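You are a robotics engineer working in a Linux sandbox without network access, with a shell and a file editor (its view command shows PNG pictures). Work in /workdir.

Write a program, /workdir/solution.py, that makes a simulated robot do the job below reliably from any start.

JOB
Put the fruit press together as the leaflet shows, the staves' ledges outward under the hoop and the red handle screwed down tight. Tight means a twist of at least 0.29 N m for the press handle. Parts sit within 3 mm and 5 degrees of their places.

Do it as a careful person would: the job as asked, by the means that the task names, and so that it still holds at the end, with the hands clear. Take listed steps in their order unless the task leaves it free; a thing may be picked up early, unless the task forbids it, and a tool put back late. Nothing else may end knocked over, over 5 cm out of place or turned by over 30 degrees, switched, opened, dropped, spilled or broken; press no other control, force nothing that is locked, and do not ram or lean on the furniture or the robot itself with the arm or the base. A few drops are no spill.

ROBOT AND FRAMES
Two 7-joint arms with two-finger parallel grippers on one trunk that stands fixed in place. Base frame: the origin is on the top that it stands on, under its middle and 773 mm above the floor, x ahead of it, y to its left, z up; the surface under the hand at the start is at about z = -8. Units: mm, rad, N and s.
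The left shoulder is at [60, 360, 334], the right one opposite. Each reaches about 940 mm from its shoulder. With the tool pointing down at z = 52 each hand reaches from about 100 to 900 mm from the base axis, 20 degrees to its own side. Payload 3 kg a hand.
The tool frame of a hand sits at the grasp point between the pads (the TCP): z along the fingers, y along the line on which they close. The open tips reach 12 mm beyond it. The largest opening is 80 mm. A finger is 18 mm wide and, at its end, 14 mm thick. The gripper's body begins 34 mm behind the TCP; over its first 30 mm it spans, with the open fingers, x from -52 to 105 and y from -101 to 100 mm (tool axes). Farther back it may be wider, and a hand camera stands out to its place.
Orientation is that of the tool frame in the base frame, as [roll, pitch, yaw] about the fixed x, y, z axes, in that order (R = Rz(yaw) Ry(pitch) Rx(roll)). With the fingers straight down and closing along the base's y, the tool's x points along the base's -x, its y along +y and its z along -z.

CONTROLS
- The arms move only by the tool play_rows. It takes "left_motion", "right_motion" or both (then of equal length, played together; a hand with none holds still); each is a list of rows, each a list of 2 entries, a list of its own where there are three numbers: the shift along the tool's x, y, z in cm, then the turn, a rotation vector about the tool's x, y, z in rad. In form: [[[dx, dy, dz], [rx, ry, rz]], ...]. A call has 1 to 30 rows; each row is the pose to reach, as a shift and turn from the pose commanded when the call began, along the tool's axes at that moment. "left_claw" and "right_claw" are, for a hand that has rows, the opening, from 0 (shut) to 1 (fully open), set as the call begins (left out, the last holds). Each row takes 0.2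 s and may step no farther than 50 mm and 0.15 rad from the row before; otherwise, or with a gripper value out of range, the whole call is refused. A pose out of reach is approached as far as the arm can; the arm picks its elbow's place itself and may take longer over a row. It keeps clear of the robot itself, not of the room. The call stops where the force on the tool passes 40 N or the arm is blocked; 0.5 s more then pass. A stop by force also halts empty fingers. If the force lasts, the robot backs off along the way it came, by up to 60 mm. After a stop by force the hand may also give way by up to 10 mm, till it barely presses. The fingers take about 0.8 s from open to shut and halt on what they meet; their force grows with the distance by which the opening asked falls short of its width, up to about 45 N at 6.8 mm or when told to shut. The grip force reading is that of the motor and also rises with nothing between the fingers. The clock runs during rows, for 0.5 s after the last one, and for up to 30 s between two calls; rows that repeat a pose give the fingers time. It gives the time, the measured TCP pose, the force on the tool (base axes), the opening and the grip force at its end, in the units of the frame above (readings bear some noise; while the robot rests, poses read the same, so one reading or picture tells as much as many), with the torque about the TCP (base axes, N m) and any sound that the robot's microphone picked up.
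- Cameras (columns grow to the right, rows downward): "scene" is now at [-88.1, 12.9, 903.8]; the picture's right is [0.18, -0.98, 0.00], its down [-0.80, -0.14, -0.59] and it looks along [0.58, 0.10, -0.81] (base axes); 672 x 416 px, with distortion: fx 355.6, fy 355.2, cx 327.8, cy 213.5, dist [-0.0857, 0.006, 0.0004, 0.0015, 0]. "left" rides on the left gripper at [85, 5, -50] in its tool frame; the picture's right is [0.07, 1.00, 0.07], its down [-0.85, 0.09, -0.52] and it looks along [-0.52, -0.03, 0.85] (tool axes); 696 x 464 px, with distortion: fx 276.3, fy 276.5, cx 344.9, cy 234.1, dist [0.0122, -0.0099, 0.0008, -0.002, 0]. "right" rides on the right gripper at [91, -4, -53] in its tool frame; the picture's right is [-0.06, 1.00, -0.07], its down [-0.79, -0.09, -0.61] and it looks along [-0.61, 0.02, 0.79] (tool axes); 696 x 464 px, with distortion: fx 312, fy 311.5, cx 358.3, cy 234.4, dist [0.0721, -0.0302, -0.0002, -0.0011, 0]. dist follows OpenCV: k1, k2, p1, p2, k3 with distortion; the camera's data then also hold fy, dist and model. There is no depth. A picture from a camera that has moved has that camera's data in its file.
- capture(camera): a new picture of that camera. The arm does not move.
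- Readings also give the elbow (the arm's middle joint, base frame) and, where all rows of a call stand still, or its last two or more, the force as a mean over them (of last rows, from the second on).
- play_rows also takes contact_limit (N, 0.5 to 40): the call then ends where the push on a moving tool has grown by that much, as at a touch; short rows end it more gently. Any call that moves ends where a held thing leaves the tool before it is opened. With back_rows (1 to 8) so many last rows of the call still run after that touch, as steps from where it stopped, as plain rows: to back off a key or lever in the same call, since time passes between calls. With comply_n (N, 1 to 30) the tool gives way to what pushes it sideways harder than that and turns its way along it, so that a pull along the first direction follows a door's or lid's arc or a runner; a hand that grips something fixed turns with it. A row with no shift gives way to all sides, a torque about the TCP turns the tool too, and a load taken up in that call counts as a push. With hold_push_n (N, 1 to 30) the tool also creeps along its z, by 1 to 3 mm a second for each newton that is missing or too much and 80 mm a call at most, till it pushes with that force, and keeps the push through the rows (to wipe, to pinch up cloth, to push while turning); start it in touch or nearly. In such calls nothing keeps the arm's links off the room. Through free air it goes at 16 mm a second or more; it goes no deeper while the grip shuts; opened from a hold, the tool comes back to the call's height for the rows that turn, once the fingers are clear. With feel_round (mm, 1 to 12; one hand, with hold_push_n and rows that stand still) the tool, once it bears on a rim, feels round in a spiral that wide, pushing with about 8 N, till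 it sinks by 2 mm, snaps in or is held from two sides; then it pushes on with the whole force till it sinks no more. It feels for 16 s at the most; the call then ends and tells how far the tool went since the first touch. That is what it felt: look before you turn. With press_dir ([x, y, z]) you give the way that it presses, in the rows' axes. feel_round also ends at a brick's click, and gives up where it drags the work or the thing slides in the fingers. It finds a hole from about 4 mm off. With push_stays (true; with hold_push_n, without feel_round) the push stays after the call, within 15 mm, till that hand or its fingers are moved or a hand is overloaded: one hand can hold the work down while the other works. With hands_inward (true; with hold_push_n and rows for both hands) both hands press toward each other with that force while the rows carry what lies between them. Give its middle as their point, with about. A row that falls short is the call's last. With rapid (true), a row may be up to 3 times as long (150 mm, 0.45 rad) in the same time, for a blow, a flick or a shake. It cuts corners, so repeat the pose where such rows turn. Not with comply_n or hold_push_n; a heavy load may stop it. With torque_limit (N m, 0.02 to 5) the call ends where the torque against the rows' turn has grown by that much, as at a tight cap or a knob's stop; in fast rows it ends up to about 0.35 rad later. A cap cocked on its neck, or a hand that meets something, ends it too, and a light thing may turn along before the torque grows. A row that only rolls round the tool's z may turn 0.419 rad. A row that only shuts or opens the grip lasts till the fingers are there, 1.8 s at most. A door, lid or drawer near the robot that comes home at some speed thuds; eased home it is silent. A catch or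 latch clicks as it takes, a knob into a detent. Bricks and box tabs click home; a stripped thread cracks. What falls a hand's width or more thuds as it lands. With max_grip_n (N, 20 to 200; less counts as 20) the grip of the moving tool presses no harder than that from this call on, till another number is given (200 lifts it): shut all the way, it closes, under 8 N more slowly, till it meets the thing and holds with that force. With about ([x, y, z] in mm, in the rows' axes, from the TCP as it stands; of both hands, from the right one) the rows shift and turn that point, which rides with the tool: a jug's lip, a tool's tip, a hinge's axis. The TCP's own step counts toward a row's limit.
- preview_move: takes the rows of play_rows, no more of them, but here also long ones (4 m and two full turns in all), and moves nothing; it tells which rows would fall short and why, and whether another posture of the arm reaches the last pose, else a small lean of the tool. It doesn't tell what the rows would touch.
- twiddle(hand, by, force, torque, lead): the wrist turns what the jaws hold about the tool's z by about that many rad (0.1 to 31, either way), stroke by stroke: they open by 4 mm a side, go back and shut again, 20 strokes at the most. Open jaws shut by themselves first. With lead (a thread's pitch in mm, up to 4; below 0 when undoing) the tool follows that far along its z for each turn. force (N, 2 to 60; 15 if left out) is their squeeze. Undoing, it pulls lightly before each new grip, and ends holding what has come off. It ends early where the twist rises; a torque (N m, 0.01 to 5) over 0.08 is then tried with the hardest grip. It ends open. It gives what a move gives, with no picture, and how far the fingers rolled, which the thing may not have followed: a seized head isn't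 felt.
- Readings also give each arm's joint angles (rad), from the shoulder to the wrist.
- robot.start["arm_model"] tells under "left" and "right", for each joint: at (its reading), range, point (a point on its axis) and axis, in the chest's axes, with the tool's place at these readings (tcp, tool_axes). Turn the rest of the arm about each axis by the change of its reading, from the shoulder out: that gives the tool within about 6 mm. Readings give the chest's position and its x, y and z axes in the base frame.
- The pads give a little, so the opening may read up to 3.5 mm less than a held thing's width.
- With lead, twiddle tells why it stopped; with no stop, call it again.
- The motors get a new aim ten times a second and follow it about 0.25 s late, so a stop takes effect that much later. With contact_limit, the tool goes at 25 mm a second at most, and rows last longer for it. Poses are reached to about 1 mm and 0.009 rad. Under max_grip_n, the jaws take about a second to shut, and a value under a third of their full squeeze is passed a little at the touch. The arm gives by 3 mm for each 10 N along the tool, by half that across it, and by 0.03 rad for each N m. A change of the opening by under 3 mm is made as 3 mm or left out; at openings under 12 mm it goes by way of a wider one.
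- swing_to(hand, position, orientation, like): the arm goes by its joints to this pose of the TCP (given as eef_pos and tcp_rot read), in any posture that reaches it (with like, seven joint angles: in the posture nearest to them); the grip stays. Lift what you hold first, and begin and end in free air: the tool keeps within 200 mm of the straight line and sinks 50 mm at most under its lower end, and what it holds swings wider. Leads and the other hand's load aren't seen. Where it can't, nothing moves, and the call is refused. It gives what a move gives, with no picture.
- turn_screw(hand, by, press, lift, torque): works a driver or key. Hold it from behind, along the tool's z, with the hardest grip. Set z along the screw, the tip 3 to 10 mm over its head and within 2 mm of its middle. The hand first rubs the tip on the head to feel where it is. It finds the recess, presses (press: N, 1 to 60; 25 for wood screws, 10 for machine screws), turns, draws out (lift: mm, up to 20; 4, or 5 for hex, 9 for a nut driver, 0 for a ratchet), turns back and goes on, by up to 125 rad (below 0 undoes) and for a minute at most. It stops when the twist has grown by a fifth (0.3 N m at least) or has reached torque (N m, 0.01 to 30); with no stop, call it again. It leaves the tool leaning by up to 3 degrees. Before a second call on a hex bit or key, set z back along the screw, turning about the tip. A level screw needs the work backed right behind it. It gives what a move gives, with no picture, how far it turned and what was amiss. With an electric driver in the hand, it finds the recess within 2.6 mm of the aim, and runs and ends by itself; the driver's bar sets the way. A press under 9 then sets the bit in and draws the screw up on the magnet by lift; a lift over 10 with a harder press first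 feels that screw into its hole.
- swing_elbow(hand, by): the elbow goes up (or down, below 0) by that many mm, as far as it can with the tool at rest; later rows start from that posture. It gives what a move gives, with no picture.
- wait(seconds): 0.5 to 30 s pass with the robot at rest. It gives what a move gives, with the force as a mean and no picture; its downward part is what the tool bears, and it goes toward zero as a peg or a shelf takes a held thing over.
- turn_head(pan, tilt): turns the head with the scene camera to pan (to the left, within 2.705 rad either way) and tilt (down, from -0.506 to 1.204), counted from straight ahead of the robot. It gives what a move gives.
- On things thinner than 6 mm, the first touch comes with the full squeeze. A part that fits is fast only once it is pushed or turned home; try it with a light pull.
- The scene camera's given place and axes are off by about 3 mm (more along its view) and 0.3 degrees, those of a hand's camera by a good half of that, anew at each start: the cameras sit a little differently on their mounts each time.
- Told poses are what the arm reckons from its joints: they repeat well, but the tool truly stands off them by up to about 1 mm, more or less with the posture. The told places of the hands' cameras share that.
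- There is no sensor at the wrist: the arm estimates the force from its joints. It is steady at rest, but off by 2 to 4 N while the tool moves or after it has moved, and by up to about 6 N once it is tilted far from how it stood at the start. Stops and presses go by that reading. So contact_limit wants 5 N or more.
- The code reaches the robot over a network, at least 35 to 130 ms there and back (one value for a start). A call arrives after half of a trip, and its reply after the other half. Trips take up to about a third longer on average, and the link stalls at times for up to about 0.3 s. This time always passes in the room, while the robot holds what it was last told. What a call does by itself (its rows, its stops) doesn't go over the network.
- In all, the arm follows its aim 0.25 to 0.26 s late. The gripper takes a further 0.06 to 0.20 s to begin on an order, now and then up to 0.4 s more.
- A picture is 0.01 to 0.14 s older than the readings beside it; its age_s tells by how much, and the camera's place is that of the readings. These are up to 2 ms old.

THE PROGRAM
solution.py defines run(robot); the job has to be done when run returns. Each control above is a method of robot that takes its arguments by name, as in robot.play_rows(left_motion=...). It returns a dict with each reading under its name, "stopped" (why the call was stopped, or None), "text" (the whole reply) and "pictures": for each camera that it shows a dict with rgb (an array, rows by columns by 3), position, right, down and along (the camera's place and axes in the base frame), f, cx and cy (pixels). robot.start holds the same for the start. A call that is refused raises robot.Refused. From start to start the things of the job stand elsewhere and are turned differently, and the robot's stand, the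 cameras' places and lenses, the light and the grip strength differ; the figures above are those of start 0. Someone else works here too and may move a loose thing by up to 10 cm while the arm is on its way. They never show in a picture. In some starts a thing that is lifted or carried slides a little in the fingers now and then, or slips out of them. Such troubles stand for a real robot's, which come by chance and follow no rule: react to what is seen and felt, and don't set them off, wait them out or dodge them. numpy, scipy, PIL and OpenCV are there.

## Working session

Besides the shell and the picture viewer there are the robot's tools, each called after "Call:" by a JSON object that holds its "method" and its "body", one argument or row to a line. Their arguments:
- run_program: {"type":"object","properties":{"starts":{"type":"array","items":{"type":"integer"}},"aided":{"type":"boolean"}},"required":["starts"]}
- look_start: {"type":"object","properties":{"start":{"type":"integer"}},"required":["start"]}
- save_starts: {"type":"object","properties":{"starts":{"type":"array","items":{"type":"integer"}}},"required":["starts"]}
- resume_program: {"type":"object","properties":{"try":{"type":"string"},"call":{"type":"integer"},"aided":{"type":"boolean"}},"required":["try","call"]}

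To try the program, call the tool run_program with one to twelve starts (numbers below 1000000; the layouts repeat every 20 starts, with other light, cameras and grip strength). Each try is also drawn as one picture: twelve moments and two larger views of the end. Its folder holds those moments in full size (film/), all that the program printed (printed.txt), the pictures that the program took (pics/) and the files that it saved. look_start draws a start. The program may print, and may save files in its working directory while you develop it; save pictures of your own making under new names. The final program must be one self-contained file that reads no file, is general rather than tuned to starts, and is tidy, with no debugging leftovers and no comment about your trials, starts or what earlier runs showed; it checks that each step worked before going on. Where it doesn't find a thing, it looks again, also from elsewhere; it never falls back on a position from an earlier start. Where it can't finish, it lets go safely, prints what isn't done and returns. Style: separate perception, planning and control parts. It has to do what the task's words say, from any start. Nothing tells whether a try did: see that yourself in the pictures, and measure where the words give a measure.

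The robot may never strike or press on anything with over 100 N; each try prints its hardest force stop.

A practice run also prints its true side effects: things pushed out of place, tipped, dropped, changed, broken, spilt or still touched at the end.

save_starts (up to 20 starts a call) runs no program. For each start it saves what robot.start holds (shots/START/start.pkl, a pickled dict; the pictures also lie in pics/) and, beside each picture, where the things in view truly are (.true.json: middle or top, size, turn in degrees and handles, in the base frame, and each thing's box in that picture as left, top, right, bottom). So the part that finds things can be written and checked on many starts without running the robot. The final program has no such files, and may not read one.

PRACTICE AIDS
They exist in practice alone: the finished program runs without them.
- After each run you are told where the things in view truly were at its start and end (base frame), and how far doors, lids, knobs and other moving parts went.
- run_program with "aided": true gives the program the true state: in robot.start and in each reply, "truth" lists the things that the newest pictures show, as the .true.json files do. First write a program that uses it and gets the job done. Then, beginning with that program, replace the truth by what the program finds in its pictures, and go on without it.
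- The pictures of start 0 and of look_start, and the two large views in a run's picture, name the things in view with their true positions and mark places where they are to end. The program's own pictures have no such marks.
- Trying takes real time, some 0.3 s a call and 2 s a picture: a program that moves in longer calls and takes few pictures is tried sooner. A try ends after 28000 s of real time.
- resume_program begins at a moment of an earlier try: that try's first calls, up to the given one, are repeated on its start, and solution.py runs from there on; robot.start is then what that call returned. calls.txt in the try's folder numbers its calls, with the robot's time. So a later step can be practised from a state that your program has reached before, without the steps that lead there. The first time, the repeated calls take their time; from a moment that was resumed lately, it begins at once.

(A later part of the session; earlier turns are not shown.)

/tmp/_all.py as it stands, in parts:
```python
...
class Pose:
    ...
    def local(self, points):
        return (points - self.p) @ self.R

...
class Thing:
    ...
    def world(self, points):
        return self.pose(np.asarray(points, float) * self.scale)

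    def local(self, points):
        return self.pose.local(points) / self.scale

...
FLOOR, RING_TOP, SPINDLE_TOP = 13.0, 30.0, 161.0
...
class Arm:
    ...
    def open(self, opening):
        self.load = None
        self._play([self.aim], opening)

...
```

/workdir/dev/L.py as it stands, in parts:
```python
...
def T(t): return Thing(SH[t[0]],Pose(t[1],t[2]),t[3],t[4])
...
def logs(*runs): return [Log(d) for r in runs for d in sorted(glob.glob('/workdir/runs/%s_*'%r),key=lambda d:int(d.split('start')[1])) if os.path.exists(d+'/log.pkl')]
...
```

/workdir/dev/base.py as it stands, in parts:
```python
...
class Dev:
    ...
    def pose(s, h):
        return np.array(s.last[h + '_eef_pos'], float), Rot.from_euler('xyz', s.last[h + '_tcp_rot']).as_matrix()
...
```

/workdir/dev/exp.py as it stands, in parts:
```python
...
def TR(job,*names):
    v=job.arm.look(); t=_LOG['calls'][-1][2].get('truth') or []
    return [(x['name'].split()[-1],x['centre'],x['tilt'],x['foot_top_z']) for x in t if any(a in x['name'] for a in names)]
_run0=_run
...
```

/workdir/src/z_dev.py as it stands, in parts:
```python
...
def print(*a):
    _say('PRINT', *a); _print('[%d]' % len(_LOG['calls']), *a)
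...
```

Call:
{"method": "run_program", "body": {
  "starts": [60,62,66,67,68,69],
  "aided": true
}}

```text
start 60: the program ran to its end; ended at 1671 s after 653 calls; force stops 0; side effects: none; picture: runs/032_start60/film.png
truly, at the start (base frame, mm): fruit press pan middle [571.0, 49.0, 67.0], turned 111.0 degrees; press drain plate middle [552.0, 426.0, 28.0], turned -160.0 degrees; press stave middle [409.0, -303.0, 41.0], turned 84.0 degrees; press stave middle [400.0, -226.0, 41.0], turned 93.0 degrees; press stave middle [399.0, -159.0, 41.0], turned 81.0 degrees; press stave middle [477.0, -318.0, 41.0], turned 88.0 degrees; press stave middle [512.0, -237.0, 41.0], turned 86.0 degrees; press stave middle [468.0, -151.0, 41.0], turned 107.0 degrees; press stave middle [556.0, -312.0, 41.0], turned 102.0 degrees; press stave middle [586.0, -241.0, 41.0], turned 92.0 degrees; press stave middle [551.0, -154.0, 41.0], turned 95.0 degrees; press stave middle [661.0, -226.0, 41.0], turned 101.0 degrees; press hoop middle [376.0, 427.0, 6.0], turned -153.0 degrees; pressing plate middle [527.0, 293.0, 13.0], turned 2.0 degrees; round press block middle [666.0, 306.0, 6.0], turned -122.0 degrees; round press block middle [537.0, 525.0, 3.0], turned -147.0 degrees
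truly, at the end (base frame, mm): fruit press pan middle [571.0, 49.0, 67.0], turned 111.0 degrees; press drain plate middle [565.0, 47.0, 33.0], turned -161.0 degrees; press stave middle [616.0, 50.0, 46.0], turned 93.0 degrees; press stave middle [547.0, 95.0, 46.0], turned -159.0 degrees; press stave middle [605.0, 79.0, 46.0], turned 129.0 degrees; press stave middle [552.0, -2.0, 46.0], turned -15.0 degrees; press stave middle [525.0, 15.0, 46.0], turned -51.0 degrees; press stave middle [608.0, 19.0, 46.0], turned 57.0 degrees; press stave middle [583.0, 0.0, 46.0], turned 21.0 degrees; press stave middle [579.0, 96.0, 46.0], turned 165.0 degrees; press stave middle [515.0, 45.0, 46.0], turned -87.0 degrees; press stave middle [523.0, 75.0, 46.0], turned -123.0 degrees; press hoop middle [376.0, 427.0, 6.0], turned -153.0 degrees; pressing plate middle [527.0, 293.0, 13.0], turned 2.0 degrees; round press block middle [666.0, 306.0, 6.0], turned -122.0 degrees; round press block middle [537.0, 525.0, 3.0], turned -147.0 degrees
[26] drain plate: it is not where it was
[98] stave: it slipped out of the fingers
[122] stave: it slipped out of the fingers
[203] stave: it slipped out of the fingers
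[228] stave: it slipped out of the fingers
[252] stave: it slipped out of the fingers
[276] stave: it slipped out of the fingers
[538] stave: something is in the hand's way
[542] stave: something is in the hand's way
[546] stave: something is in the hand's way
[550] stave: something is in the hand's way
[554] stave: something is in the hand's way
[569] stave: the fingers met something on their way in
[575] stave: something is in the hand's way
[647] Stopped: dev end. Not done: hoop, pressing plate, block, block, washer, handle
last step 10 calls 653 real 2766

start 62: the program ran to its end; ended at 1683 s after 772 calls; force stops 0; side effects: none; picture: runs/032_start62/film.png
truly, at the start (base frame, mm): fruit press pan middle [471.0, -31.0, 74.0], turned 104.0 degrees; press drain plate middle [534.0, 298.0, 36.0], turned -123.0 degrees; press stave middle [327.0, -411.0, 48.0], turned 89.0 degrees; press stave middle [341.0, -339.0, 48.0], turned 103.0 degrees; press stave middle [367.0, -247.0, 48.0], turned 84.0 degrees; press stave middle [444.0, -403.0, 48.0], turned 104.0 degrees; press stave middle [433.0, -334.0, 48.0], turned 84.0 degrees; press stave middle [459.0, -248.0, 48.0], turned 81.0 degrees; press stave middle [480.0, -426.0, 48.0], turned 73.0 degrees; press stave middle [485.0, -340.0, 48.0], turned 73.0 degrees; press stave middle [517.0, -263.0, 48.0], turned 84.0 degrees; press stave middle [558.0, -349.0, 48.0], turned 68.0 degrees; press hoop middle [387.0, 367.0, 12.0], turned 89.0 degrees; pressing plate middle [500.0, 206.0, 21.0], turned -131.0 degrees; round press block middle [637.0, 141.0, 13.0], turned -153.0 degrees; round press block middle [657.0, 225.0, 13.0], turned 62.0 degrees
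truly, at the end (base frame, mm): fruit press pan middle [471.0, -31.0, 74.0], turned 104.0 degrees; press drain plate middle [465.0, -32.0, 40.0], turned -118.0 degrees; press stave middle [517.0, -36.0, 53.0], turned 86.0 degrees; press stave middle [506.0, -65.0, 53.0], turned 50.0 degrees; press stave middle [479.0, -82.0, 53.0], turned 14.0 degrees; press stave middle [423.0, -60.0, 53.0], turned -58.0 degrees; press stave middle [447.0, -80.0, 53.0], turned -22.0 degrees; press stave middle [509.0, -5.0, 53.0], turned 122.0 degrees; press stave middle [415.0, -29.0, 53.0], turned -94.0 degrees; press stave middle [453.0, 17.0, 53.0], turned -166.0 degrees; press stave middle [427.0, 0.0, 53.0], turned -130.0 degrees; press stave middle [485.0, 15.0, 53.0], turned 159.0 degrees; press hoop middle [387.0, 367.0, 12.0], turned 89.0 degrees; pressing plate middle [500.0, 206.0, 21.0], turned -131.0 degrees; round press block middle [637.0, 141.0, 13.0], turned -153.0 degrees; round press block middle [657.0, 225.0, 13.0], turned 62.0 degrees
[70] stave: it slipped out of the fingers
[113] stave: it slipped out of the fingers
[137] stave: it slipped out of the fingers
[246] stave: it does not go into its slot
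[289] stave: it slipped out of the fingers
[314] stave: it slipped out of the fingers
[443] stave: it does not go into its slot
[484] stave: it slipped out of the fingers
[552] stave: its top does not stick out of the fingers
[767] Stopped: dev end. Not done: hoop, pressing plate, block, block, washer, handle
last step 10 calls 772 real 2965

start 66: the program ran to its end; ended at 1729 s after 656 calls; force stops 0; side effects: none; picture: runs/032_start66/film.png
truly, at the start (base frame, mm): fruit press pan middle [496.0, 25.0, 76.0], turned 82.0 degrees; press drain plate middle [641.0, 321.0, 36.0], turned -32.0 degrees; press stave middle [304.0, -364.0, 49.0], turned 79.0 degrees; press stave middle [327.0, -289.0, 49.0], turned 84.0 degrees; press stave middle [318.0, -207.0, 49.0], turned 88.0 degrees; press stave middle [395.0, -378.0, 49.0], turned 84.0 degrees; press stave middle [378.0, -293.0, 49.0], turned 100.0 degrees; press stave middle [396.0, -213.0, 49.0], turned 74.0 degrees; press stave middle [457.0, -369.0, 49.0], turned 76.0 degrees; press stave middle [480.0, -305.0, 49.0], turned 84.0 degrees; press stave middle [469.0, -208.0, 49.0], turned 89.0 degrees; press stave middle [573.0, -299.0, 49.0], turned 84.0 degrees; press hoop middle [413.0, 353.0, 13.0], turned -138.0 degrees; pressing plate middle [488.0, 233.0, 21.0], turned -32.0 degrees; round press block middle [642.0, 184.0, 13.0], turned 140.0 degrees; round press block middle [518.0, 329.0, 13.0], turned -34.0 degrees
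truly, at the end (base frame, mm): fruit press pan middle [496.0, 25.0, 76.0], turned 82.0 degrees; press drain plate middle [490.0, 26.0, 41.0], turned -28.0 degrees; press stave middle [483.0, -26.0, 54.0], turned -8.0 degrees; press stave middle [454.0, -12.0, 54.0], turned -44.0 degrees; press stave middle [438.0, 17.0, 54.0], turned -80.0 degrees; press stave middle [465.0, 72.0, 54.0], turned -152.0 degrees; press stave middle [443.0, 49.0, 54.0], turned -116.0 degrees; press stave middle [541.0, 35.0, 54.0], turned 100.0 degrees; press stave middle [497.0, 77.0, 54.0], turned 172.0 degrees; press stave middle [526.0, 63.0, 54.0], turned 136.0 degrees; press stave middle [537.0, 3.0, 54.0], turned 64.0 degrees; press stave middle [514.0, -21.0, 54.0], turned 28.0 degrees; press hoop middle [413.0, 353.0, 13.0], turned -138.0 degrees; pressing plate middle [488.0, 233.0, 21.0], turned -32.0 degrees; round press block middle [642.0, 184.0, 13.0], turned 140.0 degrees; round press block middle [518.0, 329.0, 13.0], turned -34.0 degrees
[69] stave: it slipped out of the fingers
[93] stave: it slipped out of the fingers
[117] stave: it slipped out of the fingers
[141] stave: it slipped out of the fingers
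[165] stave: it slipped out of the fingers
[189] stave: it slipped out of the fingers
[363] stave: its top does not stick out of the fingers
[652] Stopped: dev end. Not done: hoop, pressing plate, block, block, washer, handle
last step 10 calls 656 real 2925

start 67: the program ran to its end; ended at 1211 s after 531 calls; force stops 0; side effects: none; picture: runs/032_start67/film.png
truly, at the start (base frame, mm): fruit press pan middle [506.0, 39.0, 67.0], turned 98.0 degrees; press drain plate middle [691.0, 427.0, 26.0], turned -170.0 degrees; press stave middle [448.0, -340.0, 41.0], turned 90.0 degrees; press stave middle [414.0, -263.0, 41.0], turned 88.0 degrees; press stave middle [405.0, -186.0, 41.0], turned 74.0 degrees; press stave middle [487.0, -332.0, 41.0], turned 80.0 degrees; press stave middle [488.0, -261.0, 41.0], turned 95.0 degrees; press stave middle [487.0, -182.0, 41.0], turned 109.0 degrees; press stave middle [582.0, -340.0, 41.0], turned 91.0 degrees; press stave middle [595.0, -246.0, 41.0], turned 92.0 degrees; press stave middle [579.0, -182.0, 41.0], turned 91.0 degrees; press stave middle [672.0, -245.0, 41.0], turned 97.0 degrees; press hoop middle [404.0, 389.0, 6.0], turned 153.0 degrees; pressing plate middle [540.0, 266.0, 14.0], turned -115.0 degrees; round press block middle [592.0, 400.0, 6.0], turned 49.0 degrees; round press block middle [633.0, 347.0, 6.0], turned 122.0 degrees
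truly, at the end (base frame, mm): fruit press pan middle [506.0, 39.0, 67.0], turned 98.0 degrees; press drain plate middle [500.0, 38.0, 33.0], turned -151.0 degrees; press stave middle [546.0, 60.0, 46.0], turned 116.0 degrees; press stave middle [536.0, 1.0, 46.0], turned 44.0 degrees; press stave middle [551.0, 29.0, 46.0], turned 80.0 degrees; press stave middle [451.0, 46.0, 46.0], turned -100.0 degrees; press stave middle [508.0, -13.0, 46.0], turned 8.0 degrees; press stave middle [477.0, -7.0, 46.0], turned -28.0 degrees; press stave middle [494.0, 88.0, 46.0], turned -172.0 degrees; press stave middle [465.0, 74.0, 46.0], turned -136.0 degrees; press stave middle [455.0, 16.0, 46.0], turned -64.0 degrees; press stave middle [524.0, 83.0, 46.0], turned 152.0 degrees; press hoop middle [404.0, 389.0, 6.0], turned 153.0 degrees; pressing plate middle [540.0, 266.0, 14.0], turned -115.0 degrees; round press block middle [592.0, 400.0, 6.0], turned 49.0 degrees; round press block middle [633.0, 347.0, 6.0], turned 122.0 degrees
[87] stave: it slipped out of the fingers
[111] stave: it slipped out of the fingers
[135] stave: it slipped out of the fingers
[177] stave: it slipped out of the fingers
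[217] stave: it slipped out of the fingers
[301] stave: it slipped out of the fingers
[524] Stopped: dev end. Not done: hoop, pressing plate, block, block, washer, handle
last step 10 calls 531 real 2154

start 68: the program ran to its end; ended at 1319 s after 546 calls; force stops 0; side effects: none; picture: runs/032_start68/film.png
truly, at the start (base frame, mm): fruit press pan middle [511.0, -53.0, 71.0], turned 96.0 degrees; press drain plate middle [580.0, 367.0, 33.0], turned 103.0 degrees; press stave middle [366.0, -403.0, 46.0], turned 67.0 degrees; press stave middle [390.0, -326.0, 46.0], turned 85.0 degrees; press stave middle [376.0, -234.0, 46.0], turned 68.0 degrees; press stave middle [457.0, -412.0, 46.0], turned 85.0 degrees; press stave middle [465.0, -333.0, 46.0], turned 85.0 degrees; press stave middle [472.0, -254.0, 46.0], turned 85.0 degrees; press stave middle [511.0, -408.0, 46.0], turned 65.0 degrees; press stave middle [559.0, -328.0, 46.0], turned 98.0 degrees; press stave middle [530.0, -258.0, 46.0], turned 85.0 degrees; press stave middle [587.0, -341.0, 46.0], turned 89.0 degrees; press hoop middle [396.0, 316.0, 10.0], turned -173.0 degrees; pressing plate middle [569.0, 167.0, 18.0], turned -9.0 degrees; round press block middle [712.0, 167.0, 10.0], turned -99.0 degrees; round press block middle [686.0, 245.0, 10.0], turned 157.0 degrees
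truly, at the end (base frame, mm): fruit press pan middle [506.0, 10.0, 71.0], turned 97.0 degrees; press drain plate middle [501.0, 10.0, 37.0], turned 114.0 degrees; press stave middle [535.0, -28.0, 50.0], turned 43.0 degrees; press stave middle [547.0, 30.0, 50.0], turned 114.0 degrees; press stave middle [506.0, -41.0, 50.0], turned 6.0 degrees; press stave middle [476.0, -35.0, 50.0], turned -29.0 degrees; press stave middle [550.0, -1.0, 50.0], turned 78.0 degrees; press stave middle [495.0, 60.0, 50.0], turned -173.0 degrees; press stave middle [451.0, 19.0, 50.0], turned -101.0 degrees; press stave middle [466.0, 47.0, 50.0], turned -137.0 degrees; press stave middle [455.0, -12.0, 50.0], turned -65.0 degrees; press stave middle [525.0, 53.0, 50.0], turned 151.0 degrees; press hoop middle [396.0, 316.0, 10.0], turned -173.0 degrees; pressing plate middle [569.0, 167.0, 18.0], turned -9.0 degrees; round press block middle [712.0, 167.0, 10.0], turned -99.0 degrees; round press block middle [686.0, 245.0, 10.0], turned 157.0 degrees
[45] drain plate: it slipped out of the fingers
[110] stave: it slipped out of the fingers
[154] stave: it slipped out of the fingers
[214] stave: it slipped out of the fingers
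[238] stave: it slipped out of the fingers
[263] stave: it slipped out of the fingers
[304] stave: it slipped out of the fingers
[442] stave: it slipped out of the fingers
[539] Stopped: dev end. Not done: hoop, pressing plate, block, block, washer, handle
last step 10 calls 546 real 2239

start 69: the program ran to its end; ended at 1106 s after 464 calls; force stops 0; side effects: none; picture: runs/032_start69/film.png
truly, at the start (base frame, mm): fruit press pan middle [550.0, 115.0, 70.0], turned 70.0 degrees; press drain plate middle [536.0, 478.0, 29.0], turned -86.0 degrees; press stave middle [477.0, -273.0, 43.0], turned 88.0 degrees; press stave middle [450.0, -211.0, 43.0], turned 95.0 degrees; press stave middle [457.0, -107.0, 43.0], turned 110.0 degrees; press stave middle [536.0, -287.0, 43.0], turned 95.0 degrees; press stave middle [505.0, -206.0, 43.0], turned 83.0 degrees; press stave middle [520.0, -120.0, 43.0], turned 95.0 degrees; press stave middle [586.0, -275.0, 43.0], turned 88.0 degrees; press stave middle [607.0, -196.0, 43.0], turned 98.0 degrees; press stave middle [579.0, -98.0, 43.0], turned 111.0 degrees; press stave middle [673.0, -210.0, 43.0], turned 110.0 degrees; press hoop middle [359.0, 457.0, 3.0], turned -99.0 degrees; pressing plate middle [558.0, 352.0, 13.0], turned 159.0 degrees; round press block middle [670.0, 373.0, 5.0], turned 95.0 degrees; round press block middle [653.0, 435.0, 5.0], turned 5.0 degrees
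truly, at the end (base frame, mm): fruit press pan middle [550.0, 115.0, 70.0], turned 70.0 degrees; press drain plate middle [545.0, 117.0, 34.0], turned -81.0 degrees; press stave middle [559.0, 66.0, 48.0], turned 16.0 degrees; press stave middle [598.0, 116.0, 48.0], turned 88.0 degrees; press stave middle [587.0, 84.0, 48.0], turned 53.0 degrees; press stave middle [491.0, 119.0, 48.0], turned -92.0 degrees; press stave middle [526.0, 67.0, 48.0], turned -20.0 degrees; press stave middle [500.0, 88.0, 48.0], turned -56.0 degrees; press stave middle [530.0, 169.0, 48.0], turned -164.0 degrees; press stave middle [563.0, 168.0, 48.0], turned 160.0 degrees; press stave middle [502.0, 151.0, 48.0], turned -128.0 degrees; press stave middle [589.0, 147.0, 48.0], turned 124.0 degrees; press hoop middle [359.0, 457.0, 3.0], turned -99.0 degrees; pressing plate middle [558.0, 352.0, 13.0], turned 159.0 degrees; round press block middle [670.0, 373.0, 5.0], turned 95.0 degrees; round press block middle [653.0, 435.0, 5.0], turned 5.0 degrees
[69] stave: it slipped out of the fingers
[93] stave: it slipped out of the fingers
[118] stave: it slipped out of the fingers
[162] stave: it slipped out of the fingers
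[219] stave: it slipped out of the fingers
[282] stave: it slipped out of the fingers
[356] stave: it slipped out of the fingers
[460] Stopped: dev end. Not done: hoop, pressing plate, block, block, washer, handle
last step 10 calls 464 real 1926
```

```bash
cd /workdir/dev && ./lg 032_60 530 590 190 | grep -E "GRIP|act_limit|look_closely|PRINT" | head -22; echo; ./lg 032_62 165 200 175 | grep -E "GRIP|act_limit: 6|look_closely|PRINT|STEP|track_pan|fit_held" | head -30;  ./lg 032_62 365 392 175 | grep -E "GRIP|act_limit: 6|STEP"; python3 L.py 1.8 3 032_62:190,390:c 032_62:552:c
```

```text
[533] l 6 {act_limit: 6} t=1367 [578.5 94.7 99.5] [-3.142 0.152 1.318] F [2.4 0.8 0.4] Tz -0.12 w 23.3 42.8 q [0.3 0.5 0.2 2.1 0.2 0.5 -1.5] 
[538] l 17 {act_limit: 9} t=1380 [350.4 -291.9 130.3] [3.138 -0.361 -0.025] F [4.3 0.4 -1.7] Tz -0.12 w 21.3 0.0 q [1.0 0.7 0.3 1.6 -0.7 0.8 -1.5] row 9 (left hand): the arm was blocked (for
[538] PRINT stave: something is in the hands way
[542] l 17 {act_limit: 9} t=1389 [353.4 -291.9 127.5] [-3.138 -0.354 -0.024] F [4.1 0.9 -0.1] Tz -0.14 w 21.3 0.1 q [1.0 0.7 0.3 1.6 -0.7 0.8 -1.5] row 9 (left hand): the arm was blocked (fo
[542] PRINT stave: something is in the hands way
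[546] l 17 {act_limit: 9} t=1399 [352.9 -291.3 127.8] [-3.141 -0.358 -0.019] F [3.5 -0.2 -0.2] Tz -0.26 w 21.3 0.0 q [1.0 0.7 0.3 1.6 -0.7 0.8 -1.5] row 9 (left hand): the arm was blocked (f
[546] PRINT stave: something is in the hands way
[550] l 17 {act_limit: 9} t=1409 [353.0 -292.3 128.7] [3.141 -0.363 -0.028] F [3.9 -1.1 -2.1] Tz -0.13 w 21.3 0.1 q [1.0 0.7 0.3 1.6 -0.8 0.8 -1.5] row 9 (left hand): the arm was blocked (fo
[550] PRINT stave: something is in the hands way
[554] l 17 {act_limit: 9} t=1419 [353.0 -291.8 128.1] [-3.142 -0.358 -0.026] F [2.6 -0.7 -0.5] Tz -0.03 w 21.3 0.1 q [0.9 0.7 0.3 1.6 -0.8 0.8 -1.5] row 9 (left hand): the arm was blocked (f
[554] PRINT stave: something is in the hands way
[562] r 16 {act_limit: 9} t=1445 [369.7 -265.2 36.8] [3.139 0.227 1.545] F [-1.1 -1.8 2.3] Tz 0.22 w 41.1 0.1 q [-1.5 -0.5 2.2 2.8 0.9 0.3 1.4] 
[564] fit look_closely stave 0.67 [ 365.55 -235.28 -0.77] moved [-0.02 1.03 0.82] tilt 89.8 yaw -179.0
[564] GRIP right stave purpose 1 cost 50.3 w 25.4 open 41.4 depth 3.8 at [ 9.64 -3.56 38.42] lean 0.24
[566] r 9 {act_limit: 7} t=1450 [368.3 -270.4 14.6] [-3.103 0.245 1.604] F [-0.6 -1.0 1.4] Tz 0.1 w 41.1 0.1 q [-1.7 -0.6 2.4 2.8 0.9 0.3 1.3] row 7 (right hand): the force on the tool chang
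[569] r 9 {act_limit: 7} t=1454 [367.3 -269.8 14.5] [-3.103 0.244 1.613] F [-1.3 -1.8 2.5] Tz 0.12 w 29.3 0.0 q [-1.7 -0.6 2.4 2.8 0.9 0.3 1.3] row 7 (right hand): the force on the tool chan
[569] PRINT stave: the fingers met something on their way in
[575] r 18 {act_limit: 9} t=1470 [365.2 -233.5 68.1] [3.142 0.443 1.604] F [-0.9 -1.2 1.8] Tz 0.21 w 41.4 0.1 q [-1.2 -0.5 1.9 2.8 0.3 0.5 2.0] row 15 (right hand): the arm was blocked; the 
[575] PRINT stave: something is in the hands way
[583] l 16 {act_limit: 9} t=1497 [350.9 -286.8 39.3] [-3.136 -0.316 0.025] F [3.8 -1.3 0.2] Tz -0.03 w 21.3 0.0 q [1.0 0.9 0.3 1.5 -0.8 0.8 -1.4] 
[586] GRIP left stave purpose 2 cost 43.6 w 7.0 open 21.0 depth 4.2 at [18.05 -0. 56. ] lean 0.39
[588] l 9 {act_limit: 7} t=1503 [356.7 -286.2 14.7] [3.131 -0.389 0.022] F [1.4 0.4 5.1] Tz 0.1 w 21.3 0.8 q [1.0 0.9 0.2 1.5 -0.9 0.7 -1.3] 

[166] r 6 {act_limit: 6} t=379 [417.2 -29.3 107.0] [3.141 0.159 3.088] F [-0.1 0.9 1.8] Tz 0.17 w 23.6 28.7 q [0.2 0.3 0.5 2.5 -0.6 0.4 1.3] row 6 (right hand): the force on t
[169] fit track_pan pan 0.84 [466.57 -32.18 -3.45] moved [ 0.29 -0.22 0. ] tilt 0.0 yaw 14.9
[169] STEP 3 stave
[174] fit look_closely stave 0.73 [ 454.82 -247.52 2.04] moved [-1.28 0.15 -0.85] tilt 0.0 yaw -9.4
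[174] GRIP right stave purpose 0 cost -0.4 w 24.4 open 40.4 depth 12.3 at [ 0. 0. 91.04] lean 0.16
[181] fit fit_held stave 0.71 [424.29 -59.96 114.06] moved [-0.24 -0.02 0.12] tilt 0.4 yaw -147.5
[181] fit fit_held stave 0.71 [424.21 -59.92 114.15] moved [-0.3 -0.22 0.04] tilt 0.4 yaw -147.0
[181] fit track_pan pan 0.87 [466.82 -32.38 -3.45] moved [ 0.1 -0.14 0. ] tilt 0.0 yaw 14.7
[183] fit fit_held stave 0.69 [425.55 -58.67 29.68] moved [-0.33 -0.26 0.36] tilt 0.4 yaw -147.2
[183] fit fit_held stave 0.68 [425.49 -58.75 29.84] moved [-0.33 -0.3 0.5 ] tilt 0.6 yaw -147.3
[183] fit track_pan pan 0.84 [466.27 -32.2 -3.45] moved [ 0.08 -0.02 0. ] tilt 0.0 yaw 14.9
[185] r 6 {act_limit: 6} t=419 [428.5 -56.8 107.4] [3.131 0.152 -2.566] F [0.0 -0.7 3.2] Tz 0.14 w 23.6 29.4 q [0.2 0.2 0.4 2.6 -0.3 0.2 0.4] row 6 (right hand): the force on 
[188] fit fit_held stave 0.69 [424.69 -58.61 29.57] moved [0.96 0.3 0.09] tilt 0.1 yaw -146.9
[188] fit fit_held stave 0.68 [424.69 -58.63 29.59] moved [0.83 0.31 0.4 ] tilt 0.1 yaw -147.0
[188] fit track_pan pan 0.84 [466.32 -32.31 -3.45] moved [ 0.09 -0.08 0. ] tilt 0.0 yaw 14.9
[190] r 6 {act_limit: 6} t=423 [427.4 -57.4 107.3] [3.131 0.152 -2.566] F [0.8 0.6 2.7] Tz 0.14 w 23.6 29.0 q [0.2 0.2 0.4 2.6 -0.3 0.2 0.4] row 5 (right hand): the force on t
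[193] fit fit_held stave 0.67 [425.2 -59.22 29.98] moved [-0.16 -0.36 0.24] tilt 0.4 yaw -147.2
[193] fit fit_held stave 0.67 [425.17 -59.27 30.07] moved [-0.19 -0.4 0.3 ] tilt 0.5 yaw -147.3
[193] fit track_pan pan 0.84 [466.15 -32.35 -3.45] moved [ 0.03 -0.08 0. ] tilt 0.0 yaw 14.8
[195] r 6 {act_limit: 6} t=428 [427.6 -57.1 107.4] [3.133 0.157 -2.573] F [-0.8 2.0 2.6] Tz 0.1 w 23.6 28.7 q [0.3 0.2 0.4 2.6 -0.4 0.2 0.4] row 6 (right hand): the force on t
[198] fit fit_held stave 0.66 [425.02 -58.9 28.93] moved [1.07 0.27 0.19] tilt 0.3 yaw -147.3
[198] fit fit_held stave 0.66 [425. -58.93 28.99] moved [0.99 0.42 0.56] tilt 0.3 yaw -147.4
[198] fit track_pan pan 0.84 [466.34 -32.59 -3.45] moved [-0.07 -0.02 0. ] tilt 0.0 yaw 14.9
[200] r 6 {act_limit: 6} t=433 [427.8 -56.9 107.5] [3.133 0.157 -2.573] F [0.2 1.1 1.6] Tz 0.0 w 23.6 28.7 q [0.3 0.2 0.4 2.6 -0.4 0.2 0.4] row 5 (right hand): the force on th
[366] STEP 4 stave
[371] GRIP right stave purpose 0 cost -0.3 w 24.4 open 40.4 depth 12.3 at [ 0. 0. 91.04] lean 0.16
[382] r 6 {act_limit: 6} t=809 [450.0 -76.7 107.8] [-3.126 0.163 -1.955] F [0.5 0.8 4.0] Tz 0.36 w 23.6 28.6 q [0.5 0.2 0.1 2.6 0.2 0.2 -0.7] row 6 (right hand): the force on 
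[387] r 6 {act_limit: 6} t=814 [448.9 -76.8 107.5] [-3.131 0.152 -1.949] F [0.2 0.9 1.8] Tz 0.29 w 23.6 29.3 q [0.5 0.2 0.1 2.5 0.2 0.3 -0.7] row 5 (right hand): the force on 
[392] r 6 {act_limit: 6} t=819 [448.7 -76.4 107.6] [-3.133 0.154 -1.95] F [0.5 1.6 2.0] Tz 0.26 w 23.6 29.6 q [0.5 0.2 0.1 2.5 0.2 0.3 -0.7] row 6 (right hand): the force on t
```

View /workdir/v/a.png

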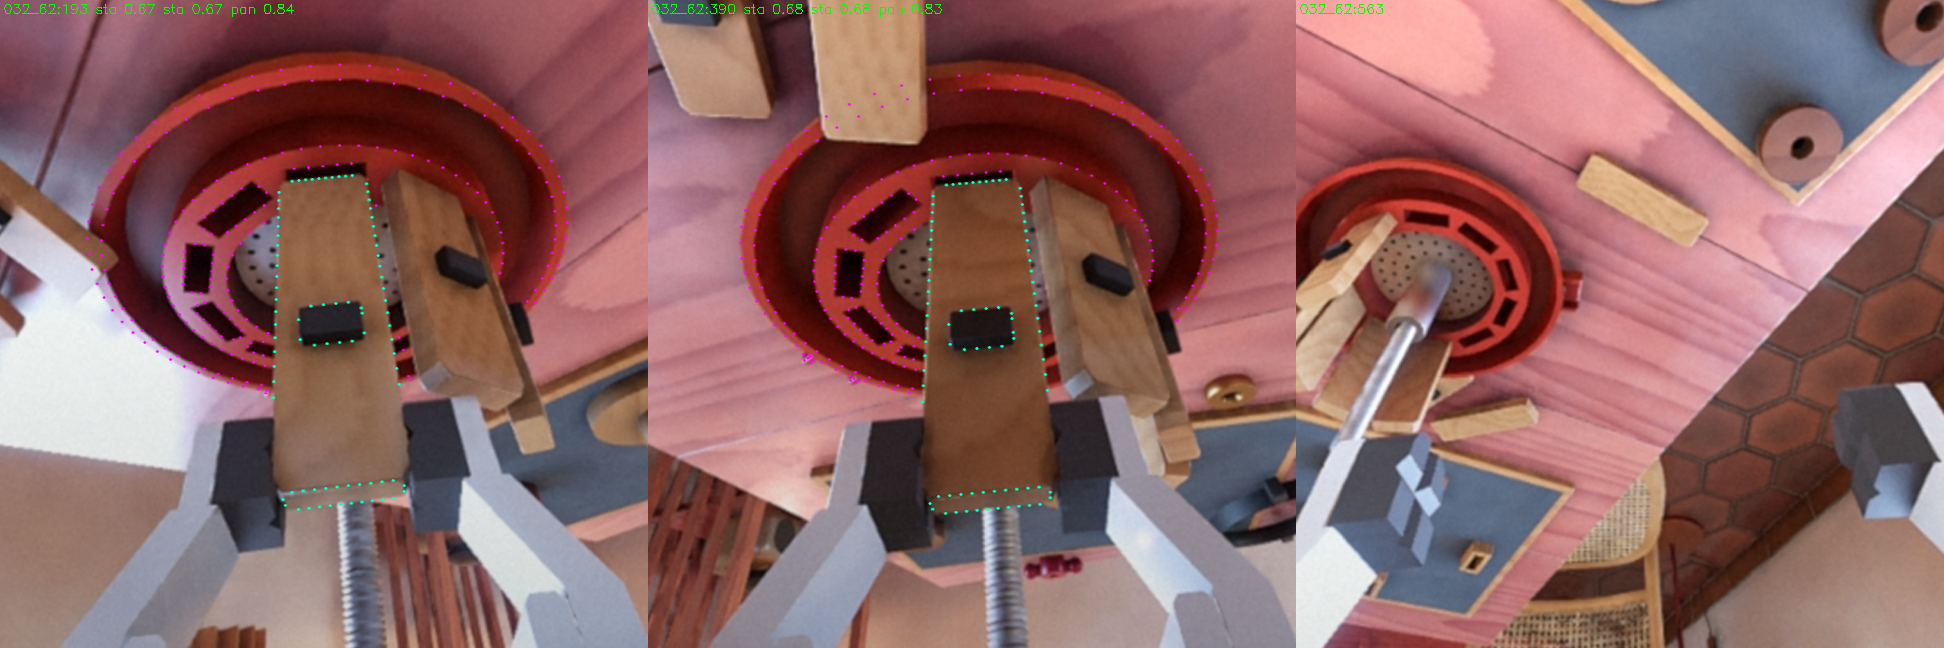

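```bash
cd /workdir/dev && ./lg 032_62 174 190 130 | grep -v "capture\|track"; grep CAL ../runs/032_start62/log.txt; cat > t36.py <<'E'
from L import *
for l in logs(*sys.argv[1:]):
    S=[]
    for n,(name,kw,o) in enumerate(l.calls,1):
        if kw.get('contact_limit')==6:
            F=[f for f in l.fits if f[0]==n-2 and f[1]=='fit_held' and f[4][0]=='stave']; P=[f for f in l.fits if f[0]==n-2 and f[1]=='track_pan']
            if F and P:
                h,p,R=l.L['views'][n-2][:3]; pan=T(P[-1][4]); t=T(F[0][4]); ring=pan.world(RING_TOP*Z)[2]
                S.append('%.1f%s'%(ring-(t.pose.p[2]+o[h+'_eef_pos'][2]-p[2]),'s'*bool(o['stopped'])))
    print(l.name,'s%.3f'%pan.scale,' '.join(S[:24]))
E
python3 t36.py 025 026 032
```

```text
[174] fit fit_lying stave 0.81 [ 456.1 -247.67 2.9 ] moved [ 0.07 -0.17 0.1 ] tilt 0.0 yaw -9.1
[174] fit look_closely stave 0.73 [ 454.82 -247.52 2.04] moved [-1.28 0.15 -0.85] tilt 0.0 yaw -9.4
[174] GRIP right stave purpose 0 cost -0.4 w 24.4 open 40.4 depth 12.3 at [ 0. 0. 91.04] lean 0.16
[175] r 2 t=403 [457.5 -248.2 108.4] [3.138 0.159 -0.164] F [1.3 -0.3 2.1] Tz 0.23 w 40.6 0.1 q [0.2 0.1 0.1 2.6 0.1 0.6 -2.8] 
[176] r 8 {act_limit: 7} t=405 [454.1 -247.8 87.6] [3.14 0.159 -0.166] F [1.1 0.5 1.7] Tz 0.3 w 40.6 0.2 q [0.2 0.2 0.1 2.6 0.1 0.
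[177] r 1 {ight_claw: 0.0} t=406 [454.1 -247.8 87.6] [3.138 0.159 -0.166] F [1.1 0.4 1.9] Tz 0.3 w 23.6 28.5 q [0.2 0.2 0.1 2.6 0.
[178] r 20 t=411 [432.3 -100.2 198.2] [-3.142 0.159 -2.035] F [0.5 0.3 -0.2] Tz -0.1 w 23.6 29.6 q [0.2 -0.1 0.4 2.6 0.2 0.5 -0.7]
[179] r 5 t=413 [426.2 -57.9 197.8] [3.138 0.159 -2.566] F [0.8 -0.4 0.3] Tz 0.12 w 23.6 28.9 q [0.2 -0.1 0.5 2.6 0.0 0.5 0.1] 
[180] r 2 t=414 [426.2 -58.0 198.0] [3.138 0.159 -2.566] F [0.8 -0.4 0.3] Tz 0.11 w 23.6 28.7 q [0.2 -0.1 0.5 2.6 0.0 0.5 0.1] 
[181] fit fit_held stave 0.71 [424.29 -59.96 114.06] moved [-0.24 -0.02 0.12] tilt 0.4 yaw -147.5
[181] fit fit_held stave 0.71 [424.21 -59.92 114.15] moved [-0.3 -0.22 0.04] tilt 0.4 yaw -147.0
[182] r 6 t=416 [427.6 -57.5 113.4] [3.131 0.161 -2.567] F [0.7 -0.3 2.8] Tz 0.2 w 23.6 28.5 q [0.2 0.2 0.4 2.6 -0.3 0.2 0.4] 
[183] fit fit_held stave 0.69 [425.55 -58.67 29.68] moved [-0.33 -0.26 0.36] tilt 0.4 yaw -147.2
[183] fit fit_held stave 0.68 [425.49 -58.75 29.84] moved [-0.33 -0.3 0.5 ] tilt 0.6 yaw -147.3
[184] r 2 t=417 [427.5 -57.4 111.4] [3.131 0.161 -2.567] F [0.8 -1.2 2.9] Tz 0.22 w 23.6 29.3 q [0.2 0.2 0.4 2.6 -0.3 0.2 0.4] 
[185] r 6 {act_limit: 6} t=419 [428.5 -56.8 107.4] [3.131 0.152 -2.566] F [0.0 -0.7 3.2] Tz 0.14 w 23.6 29.4 q [0.2 0.2 0.4 2.6 -0
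[186] r 1 t=420 [428.2 -57.0 111.2] [3.131 0.154 -2.566] F [0.6 0.5 0.1] Tz 0.14 w 23.6 29.0 q [0.2 0.2 0.4 2.6 -0.3 0.2 0.4] 
[187] r 2 t=420 [427.2 -57.1 113.3] [3.131 0.152 -2.566] F [0.4 0.6 -0.1] Tz 0.05 w 23.6 28.3 q [0.2 0.2 0.4 2.6 -0.3 0.2 0.3] 
[188] fit fit_held stave 0.69 [424.69 -58.61 29.57] moved [0.96 0.3 0.09] tilt 0.1 yaw -146.9
[188] fit fit_held stave 0.68 [424.69 -58.63 29.59] moved [0.83 0.31 0.4 ] tilt 0.1 yaw -147.0
[189] r 2 t=422 [427.4 -57.3 110.9] [3.131 0.152 -2.566] F [0.7 0.8 1.1] Tz 0.16 w 23.6 29.9 q [0.2 0.2 0.4 2.6 -0.3 0.2 0.4] 
[190] r 6 {act_limit: 6} t=423 [427.4 -57.4 107.3] [3.131 0.152 -2.566] F [0.8 0.6 2.7] Tz 0.14 w 23.6 29.0 q [0.2 0.2 0.4 2.6 -0.
[17] CAL [466.1  -32.94  -1.57] 0.9384 0.83 14.4 [ 0.69 -0.26  3.48] [ 1.66  3.06 -1.51]
[55] CAL [466.71 -32.88  -3.45] 0.9402 0.81 14.6 [-2.28 -1.3   2.49] [-3.76  6.83 -3.29]
025_0 s0.931 5.0 3.1 2.5 2.1 3.0 2.0 2.6 2.5 2.0s 3.0
025_1 s0.949 4.6 4.2 4.1 4.2 5.1 0.3s 4.4 4.4 4.9 4.1 4.5
025_2 s0.939 4.7 4.7 4.6 4.5 3.9 4.4 4.6 4.4 4.3 4.4
025_3 s0.943 4.3 4.7 4.1 4.6 3.9 4.3 4.3 3.8 4.2 4.2
025_4 s0.942 4.4 4.0 4.2 3.7 4.6 4.8 4.2 4.3 4.7 0.5s 4.0
025_5 s0.991 4.6 4.0 4.6 4.4 3.9 4.0 4.9 0.5s 4.3 4.6 4.4
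026_21 s0.952 5.0 4.3 4.5 4.1 4.4 4.7 4.5 4.4 3.7 4.1
026_23 s0.943 4.9 4.7 4.5 4.0 4.8 4.6 4.1 3.8 3.6 3.7
026_26 s0.955 4.5 5.0 4.8 4.7 4.3 4.7 4.1 4.5 5.1 3.3
026_27 s0.927 4.4 4.1 4.2 4.5 4.5s 4.3 4.3 4.4 4.5 4.1
026_28 s0.929 4.5 5.5 5.1 4.4 4.2 4.7 5.0 4.4s 4.2 4.2
026_29 s0.981 5.0 4.3 5.4 4.3 4.7 4.6 4.8 5.1 4.6 4.4
032_60 s0.930 4.0 4.7 4.6 4.3 4.4 4.3 4.4 3.8 4.3 4.1
032_62 s0.940 4.1 3.6s 1.1s 1.2s 0.9s 0.9s 0.7s 0.8s 1.4s 1.1s 1.0s -0.1s 0.7s 0.8s 1.0s 1.5s 1.5s 1.4s 1.6s 1.9 0.1s 0.8s 0.5s 0.7s
032_66 s0.955 2.5s 4.8 4.3 4.5 3.5 4.1 4.0 0.3s 4.3 4.2 -0.1s 4.0
032_67 s0.928 4.8 4.3 3.4 0.7s 0.4s 0.9s 1.1s 1.0s 1.9s 2.5 1.5s 1.9s 2.2s 4.4 4.8 4.1
032_68 s0.928 4.6 4.3 4.2 4.3 4.0 4.8 4.4 4.3 -0.3s 4.4 4.4
032_69 s0.982 5.1 4.4 5.0 4.2 4.0 3.4s 4.8 5.1 4.2 4.2
```

```bash
cd /workdir/dev && cat > t37.py <<'E'
from L import *
for l in logs(*sys.argv[1:]):
    A=[];B=[]; a=None
    cal=[(int(y[1:y.index(']')]),np.array(y.split('CAL')[1].replace('[',' ').replace(']',' ').split(),float)) for y in open(l.d+'/log.txt') if ' CAL ' in y]
    cal={l.L['views'][n][0]:c for n,c in cal}
    tp=[x for x in l.L['start']['truth'] if 'pan' in x['name']][0]; tz=tp['foot_top_z']; s=(tz[1]-tz[0])/161
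    for f in l.fits:
        if f[1]=='look_closely' and f[4][0]=='stave' and T(f[4]).tilt<.01 and l.L['views'][f[0]][0]=='right': a=f[4][1][2]-cal['right'][2]-8*f[4][3]; n0=f[0]; k=0
        if f[1]=='fit_held' and a is not None and f[0]<n0+12:
            k+=1
            if k==3 and abs(a)<5:
                t=T(f[4]); A.append(a); B.append((t.local(l.L['views'][f[0]][1])[2]-91.04)*t.scale); a=None
    print(l.name,'zerr L %.1f R %.1f'%(cal['left'][2]-tz[0],cal['right'][2]-tz[0]),'serr %.1f %.1f'%(1000*(cal['left'][3]-s),1000*(cal['right'][3]-s)),'look-mat %.1f+-%.1f inhand %.1f+-%.1f diff %.1f+-%.1f'%(np.mean(A),np.std(A),np.mean(B),np.std(B),np.mean(np.subtract(B,A)),np.std(np.subtract(B,A))))
E
python3 t37.py 025 026 027 031 032
```

```text
025_0 zerr L -0.0 R -1.7 serr -0.2 -0.9 look-mat -0.5+-0.3 inhand -0.2+-0.3 diff 0.4+-0.3
025_1 zerr L -0.6 R 0.6 serr -1.0 -1.1 look-mat -0.3+-0.3 inhand -0.3+-0.4 diff 0.0+-0.3
025_2 zerr L -0.6 R -0.3 serr 1.5 0.9 look-mat -0.5+-0.2 inhand -0.2+-0.4 diff 0.2+-0.2
025_3 zerr L 0.3 R 0.6 serr -8.5 -7.6 look-mat -0.6+-0.2 inhand 0.1+-0.3 diff 0.7+-0.3
025_4 zerr L 0.0 R -0.5 serr 0.5 -1.6 look-mat -0.3+-0.2 inhand -0.1+-0.5 diff 0.2+-0.3
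025_5 zerr L 0.2 R 0.4 serr -3.8 -3.0 look-mat -0.5+-0.2 inhand -0.2+-0.4 diff 0.4+-0.4
026_21 zerr L -1.6 R 0.1 serr 1.2 1.2 look-mat -0.1+-0.3 inhand 0.2+-1.4 diff 0.4+-1.3
026_23 zerr L 0.9 R 0.7 serr -7.1 -7.0 look-mat -0.4+-0.3 inhand -0.7+-0.4 diff -0.3+-0.4
026_26 zerr L 0.1 R -0.2 serr -0.7 -1.4 look-mat -0.7+-0.3 inhand -0.2+-0.6 diff 0.4+-0.4
026_27 zerr L -0.6 R -0.3 serr -0.6 1.7 look-mat -0.3+-0.2 inhand 0.7+-1.2 diff 1.1+-1.2
026_28 zerr L 0.1 R 0.7 serr -3.5 -2.3 look-mat -0.5+-0.3 inhand -0.1+-0.5 diff 0.4+-0.3
026_29 zerr L 0.7 R 0.7 serr -7.1 -6.3 look-mat -0.5+-0.2 inhand -0.1+-0.4 diff 0.4+-0.4
027_40 zerr L -0.1 R 0.0 serr 1.2 -0.3 look-mat -0.4+-0.2 inhand -0.4+-0.2 diff -0.0+-0.3
027_42 zerr L -0.1 R -1.0 serr -3.6 -1.3 look-mat -0.6+-0.2 inhand 1.3+-1.7 diff 1.9+-1.8
027_44 zerr L 0.3 R 0.2 serr 0.7 -0.7 look-mat -0.2+-0.5 inhand 0.1+-0.7 diff 0.3+-0.3
027_45 zerr L 0.5 R 0.2 serr -3.5 -3.9 look-mat -0.2+-0.3 inhand 1.2+-2.2 diff 1.5+-2.1
027_47 zerr L 0.1 R 0.6 serr 1.1 2.5 look-mat 0.1+-0.3 inhand 0.7+-0.9 diff 0.6+-1.0
027_48 zerr L 0.1 R 0.1 serr -2.6 -2.5 look-mat -1.1+-0.4 inhand -0.2+-0.7 diff 0.9+-0.8
031_60 zerr L -0.4 R -1.7 serr -1.4 -0.7 look-mat -0.5+-0.2 inhand 0.1+-0.4 diff 0.7+-0.4
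031_61 zerr L -0.0 R 0.7 serr -5.0 -3.1 look-mat -0.3+-0.2 inhand 0.5+-0.0 diff 0.8+-0.2
031_62 zerr L -0.8 R -2.3 serr -0.4 1.6 look-mat -1.3+-0.9 inhand 0.1+-2.1 diff 1.4+-1.4
031_63 zerr L 0.0 R 0.8 serr -3.9 -3.4 look-mat -0.2+-0.4 inhand -0.3+-0.4 diff -0.2+-0.4
031_64 zerr L -0.0 R -2.0 serr 1.2 -0.2 look-mat -0.4+-0.2 inhand 1.2+-1.8 diff 1.7+-1.8
031_65 zerr L 0.4 R -0.1 serr -2.8 -3.7 look-mat -0.4+-0.4 inhand -0.4+-0.5 diff -0.0+-0.2
032_60 zerr L -0.2 R -0.7 serr -2.6 -1.3 look-mat -0.3+-0.1 inhand 0.2+-0.1 diff 0.5+-0.1
032_62 zerr L -0.6 R -2.5 serr 0.5 2.3 look-mat -1.4+-0.8 inhand -0.7+-1.5 diff 0.7+-1.3
032_66 zerr L -0.6 R -0.3 serr -2.5 -1.6 look-mat -0.4+-0.3 inhand 0.5+-0.7 diff 0.9+-0.4
032_67 zerr L -0.6 R -0.7 serr -0.5 2.5 look-mat -1.1+-0.5 inhand -0.6+-1.0 diff 0.5+-0.6
032_68 zerr L 1.1 R 0.5 serr -3.3 -4.2 look-mat -1.0+-0.1 inhand 0.7+-1.2 diff 1.7+-1.2
032_69 zerr L 1.8 R -0.2 serr -5.0 -5.3 look-mat -0.8+-0.3 inhand -0.5+-0.7 diff 0.3+-0.4
```

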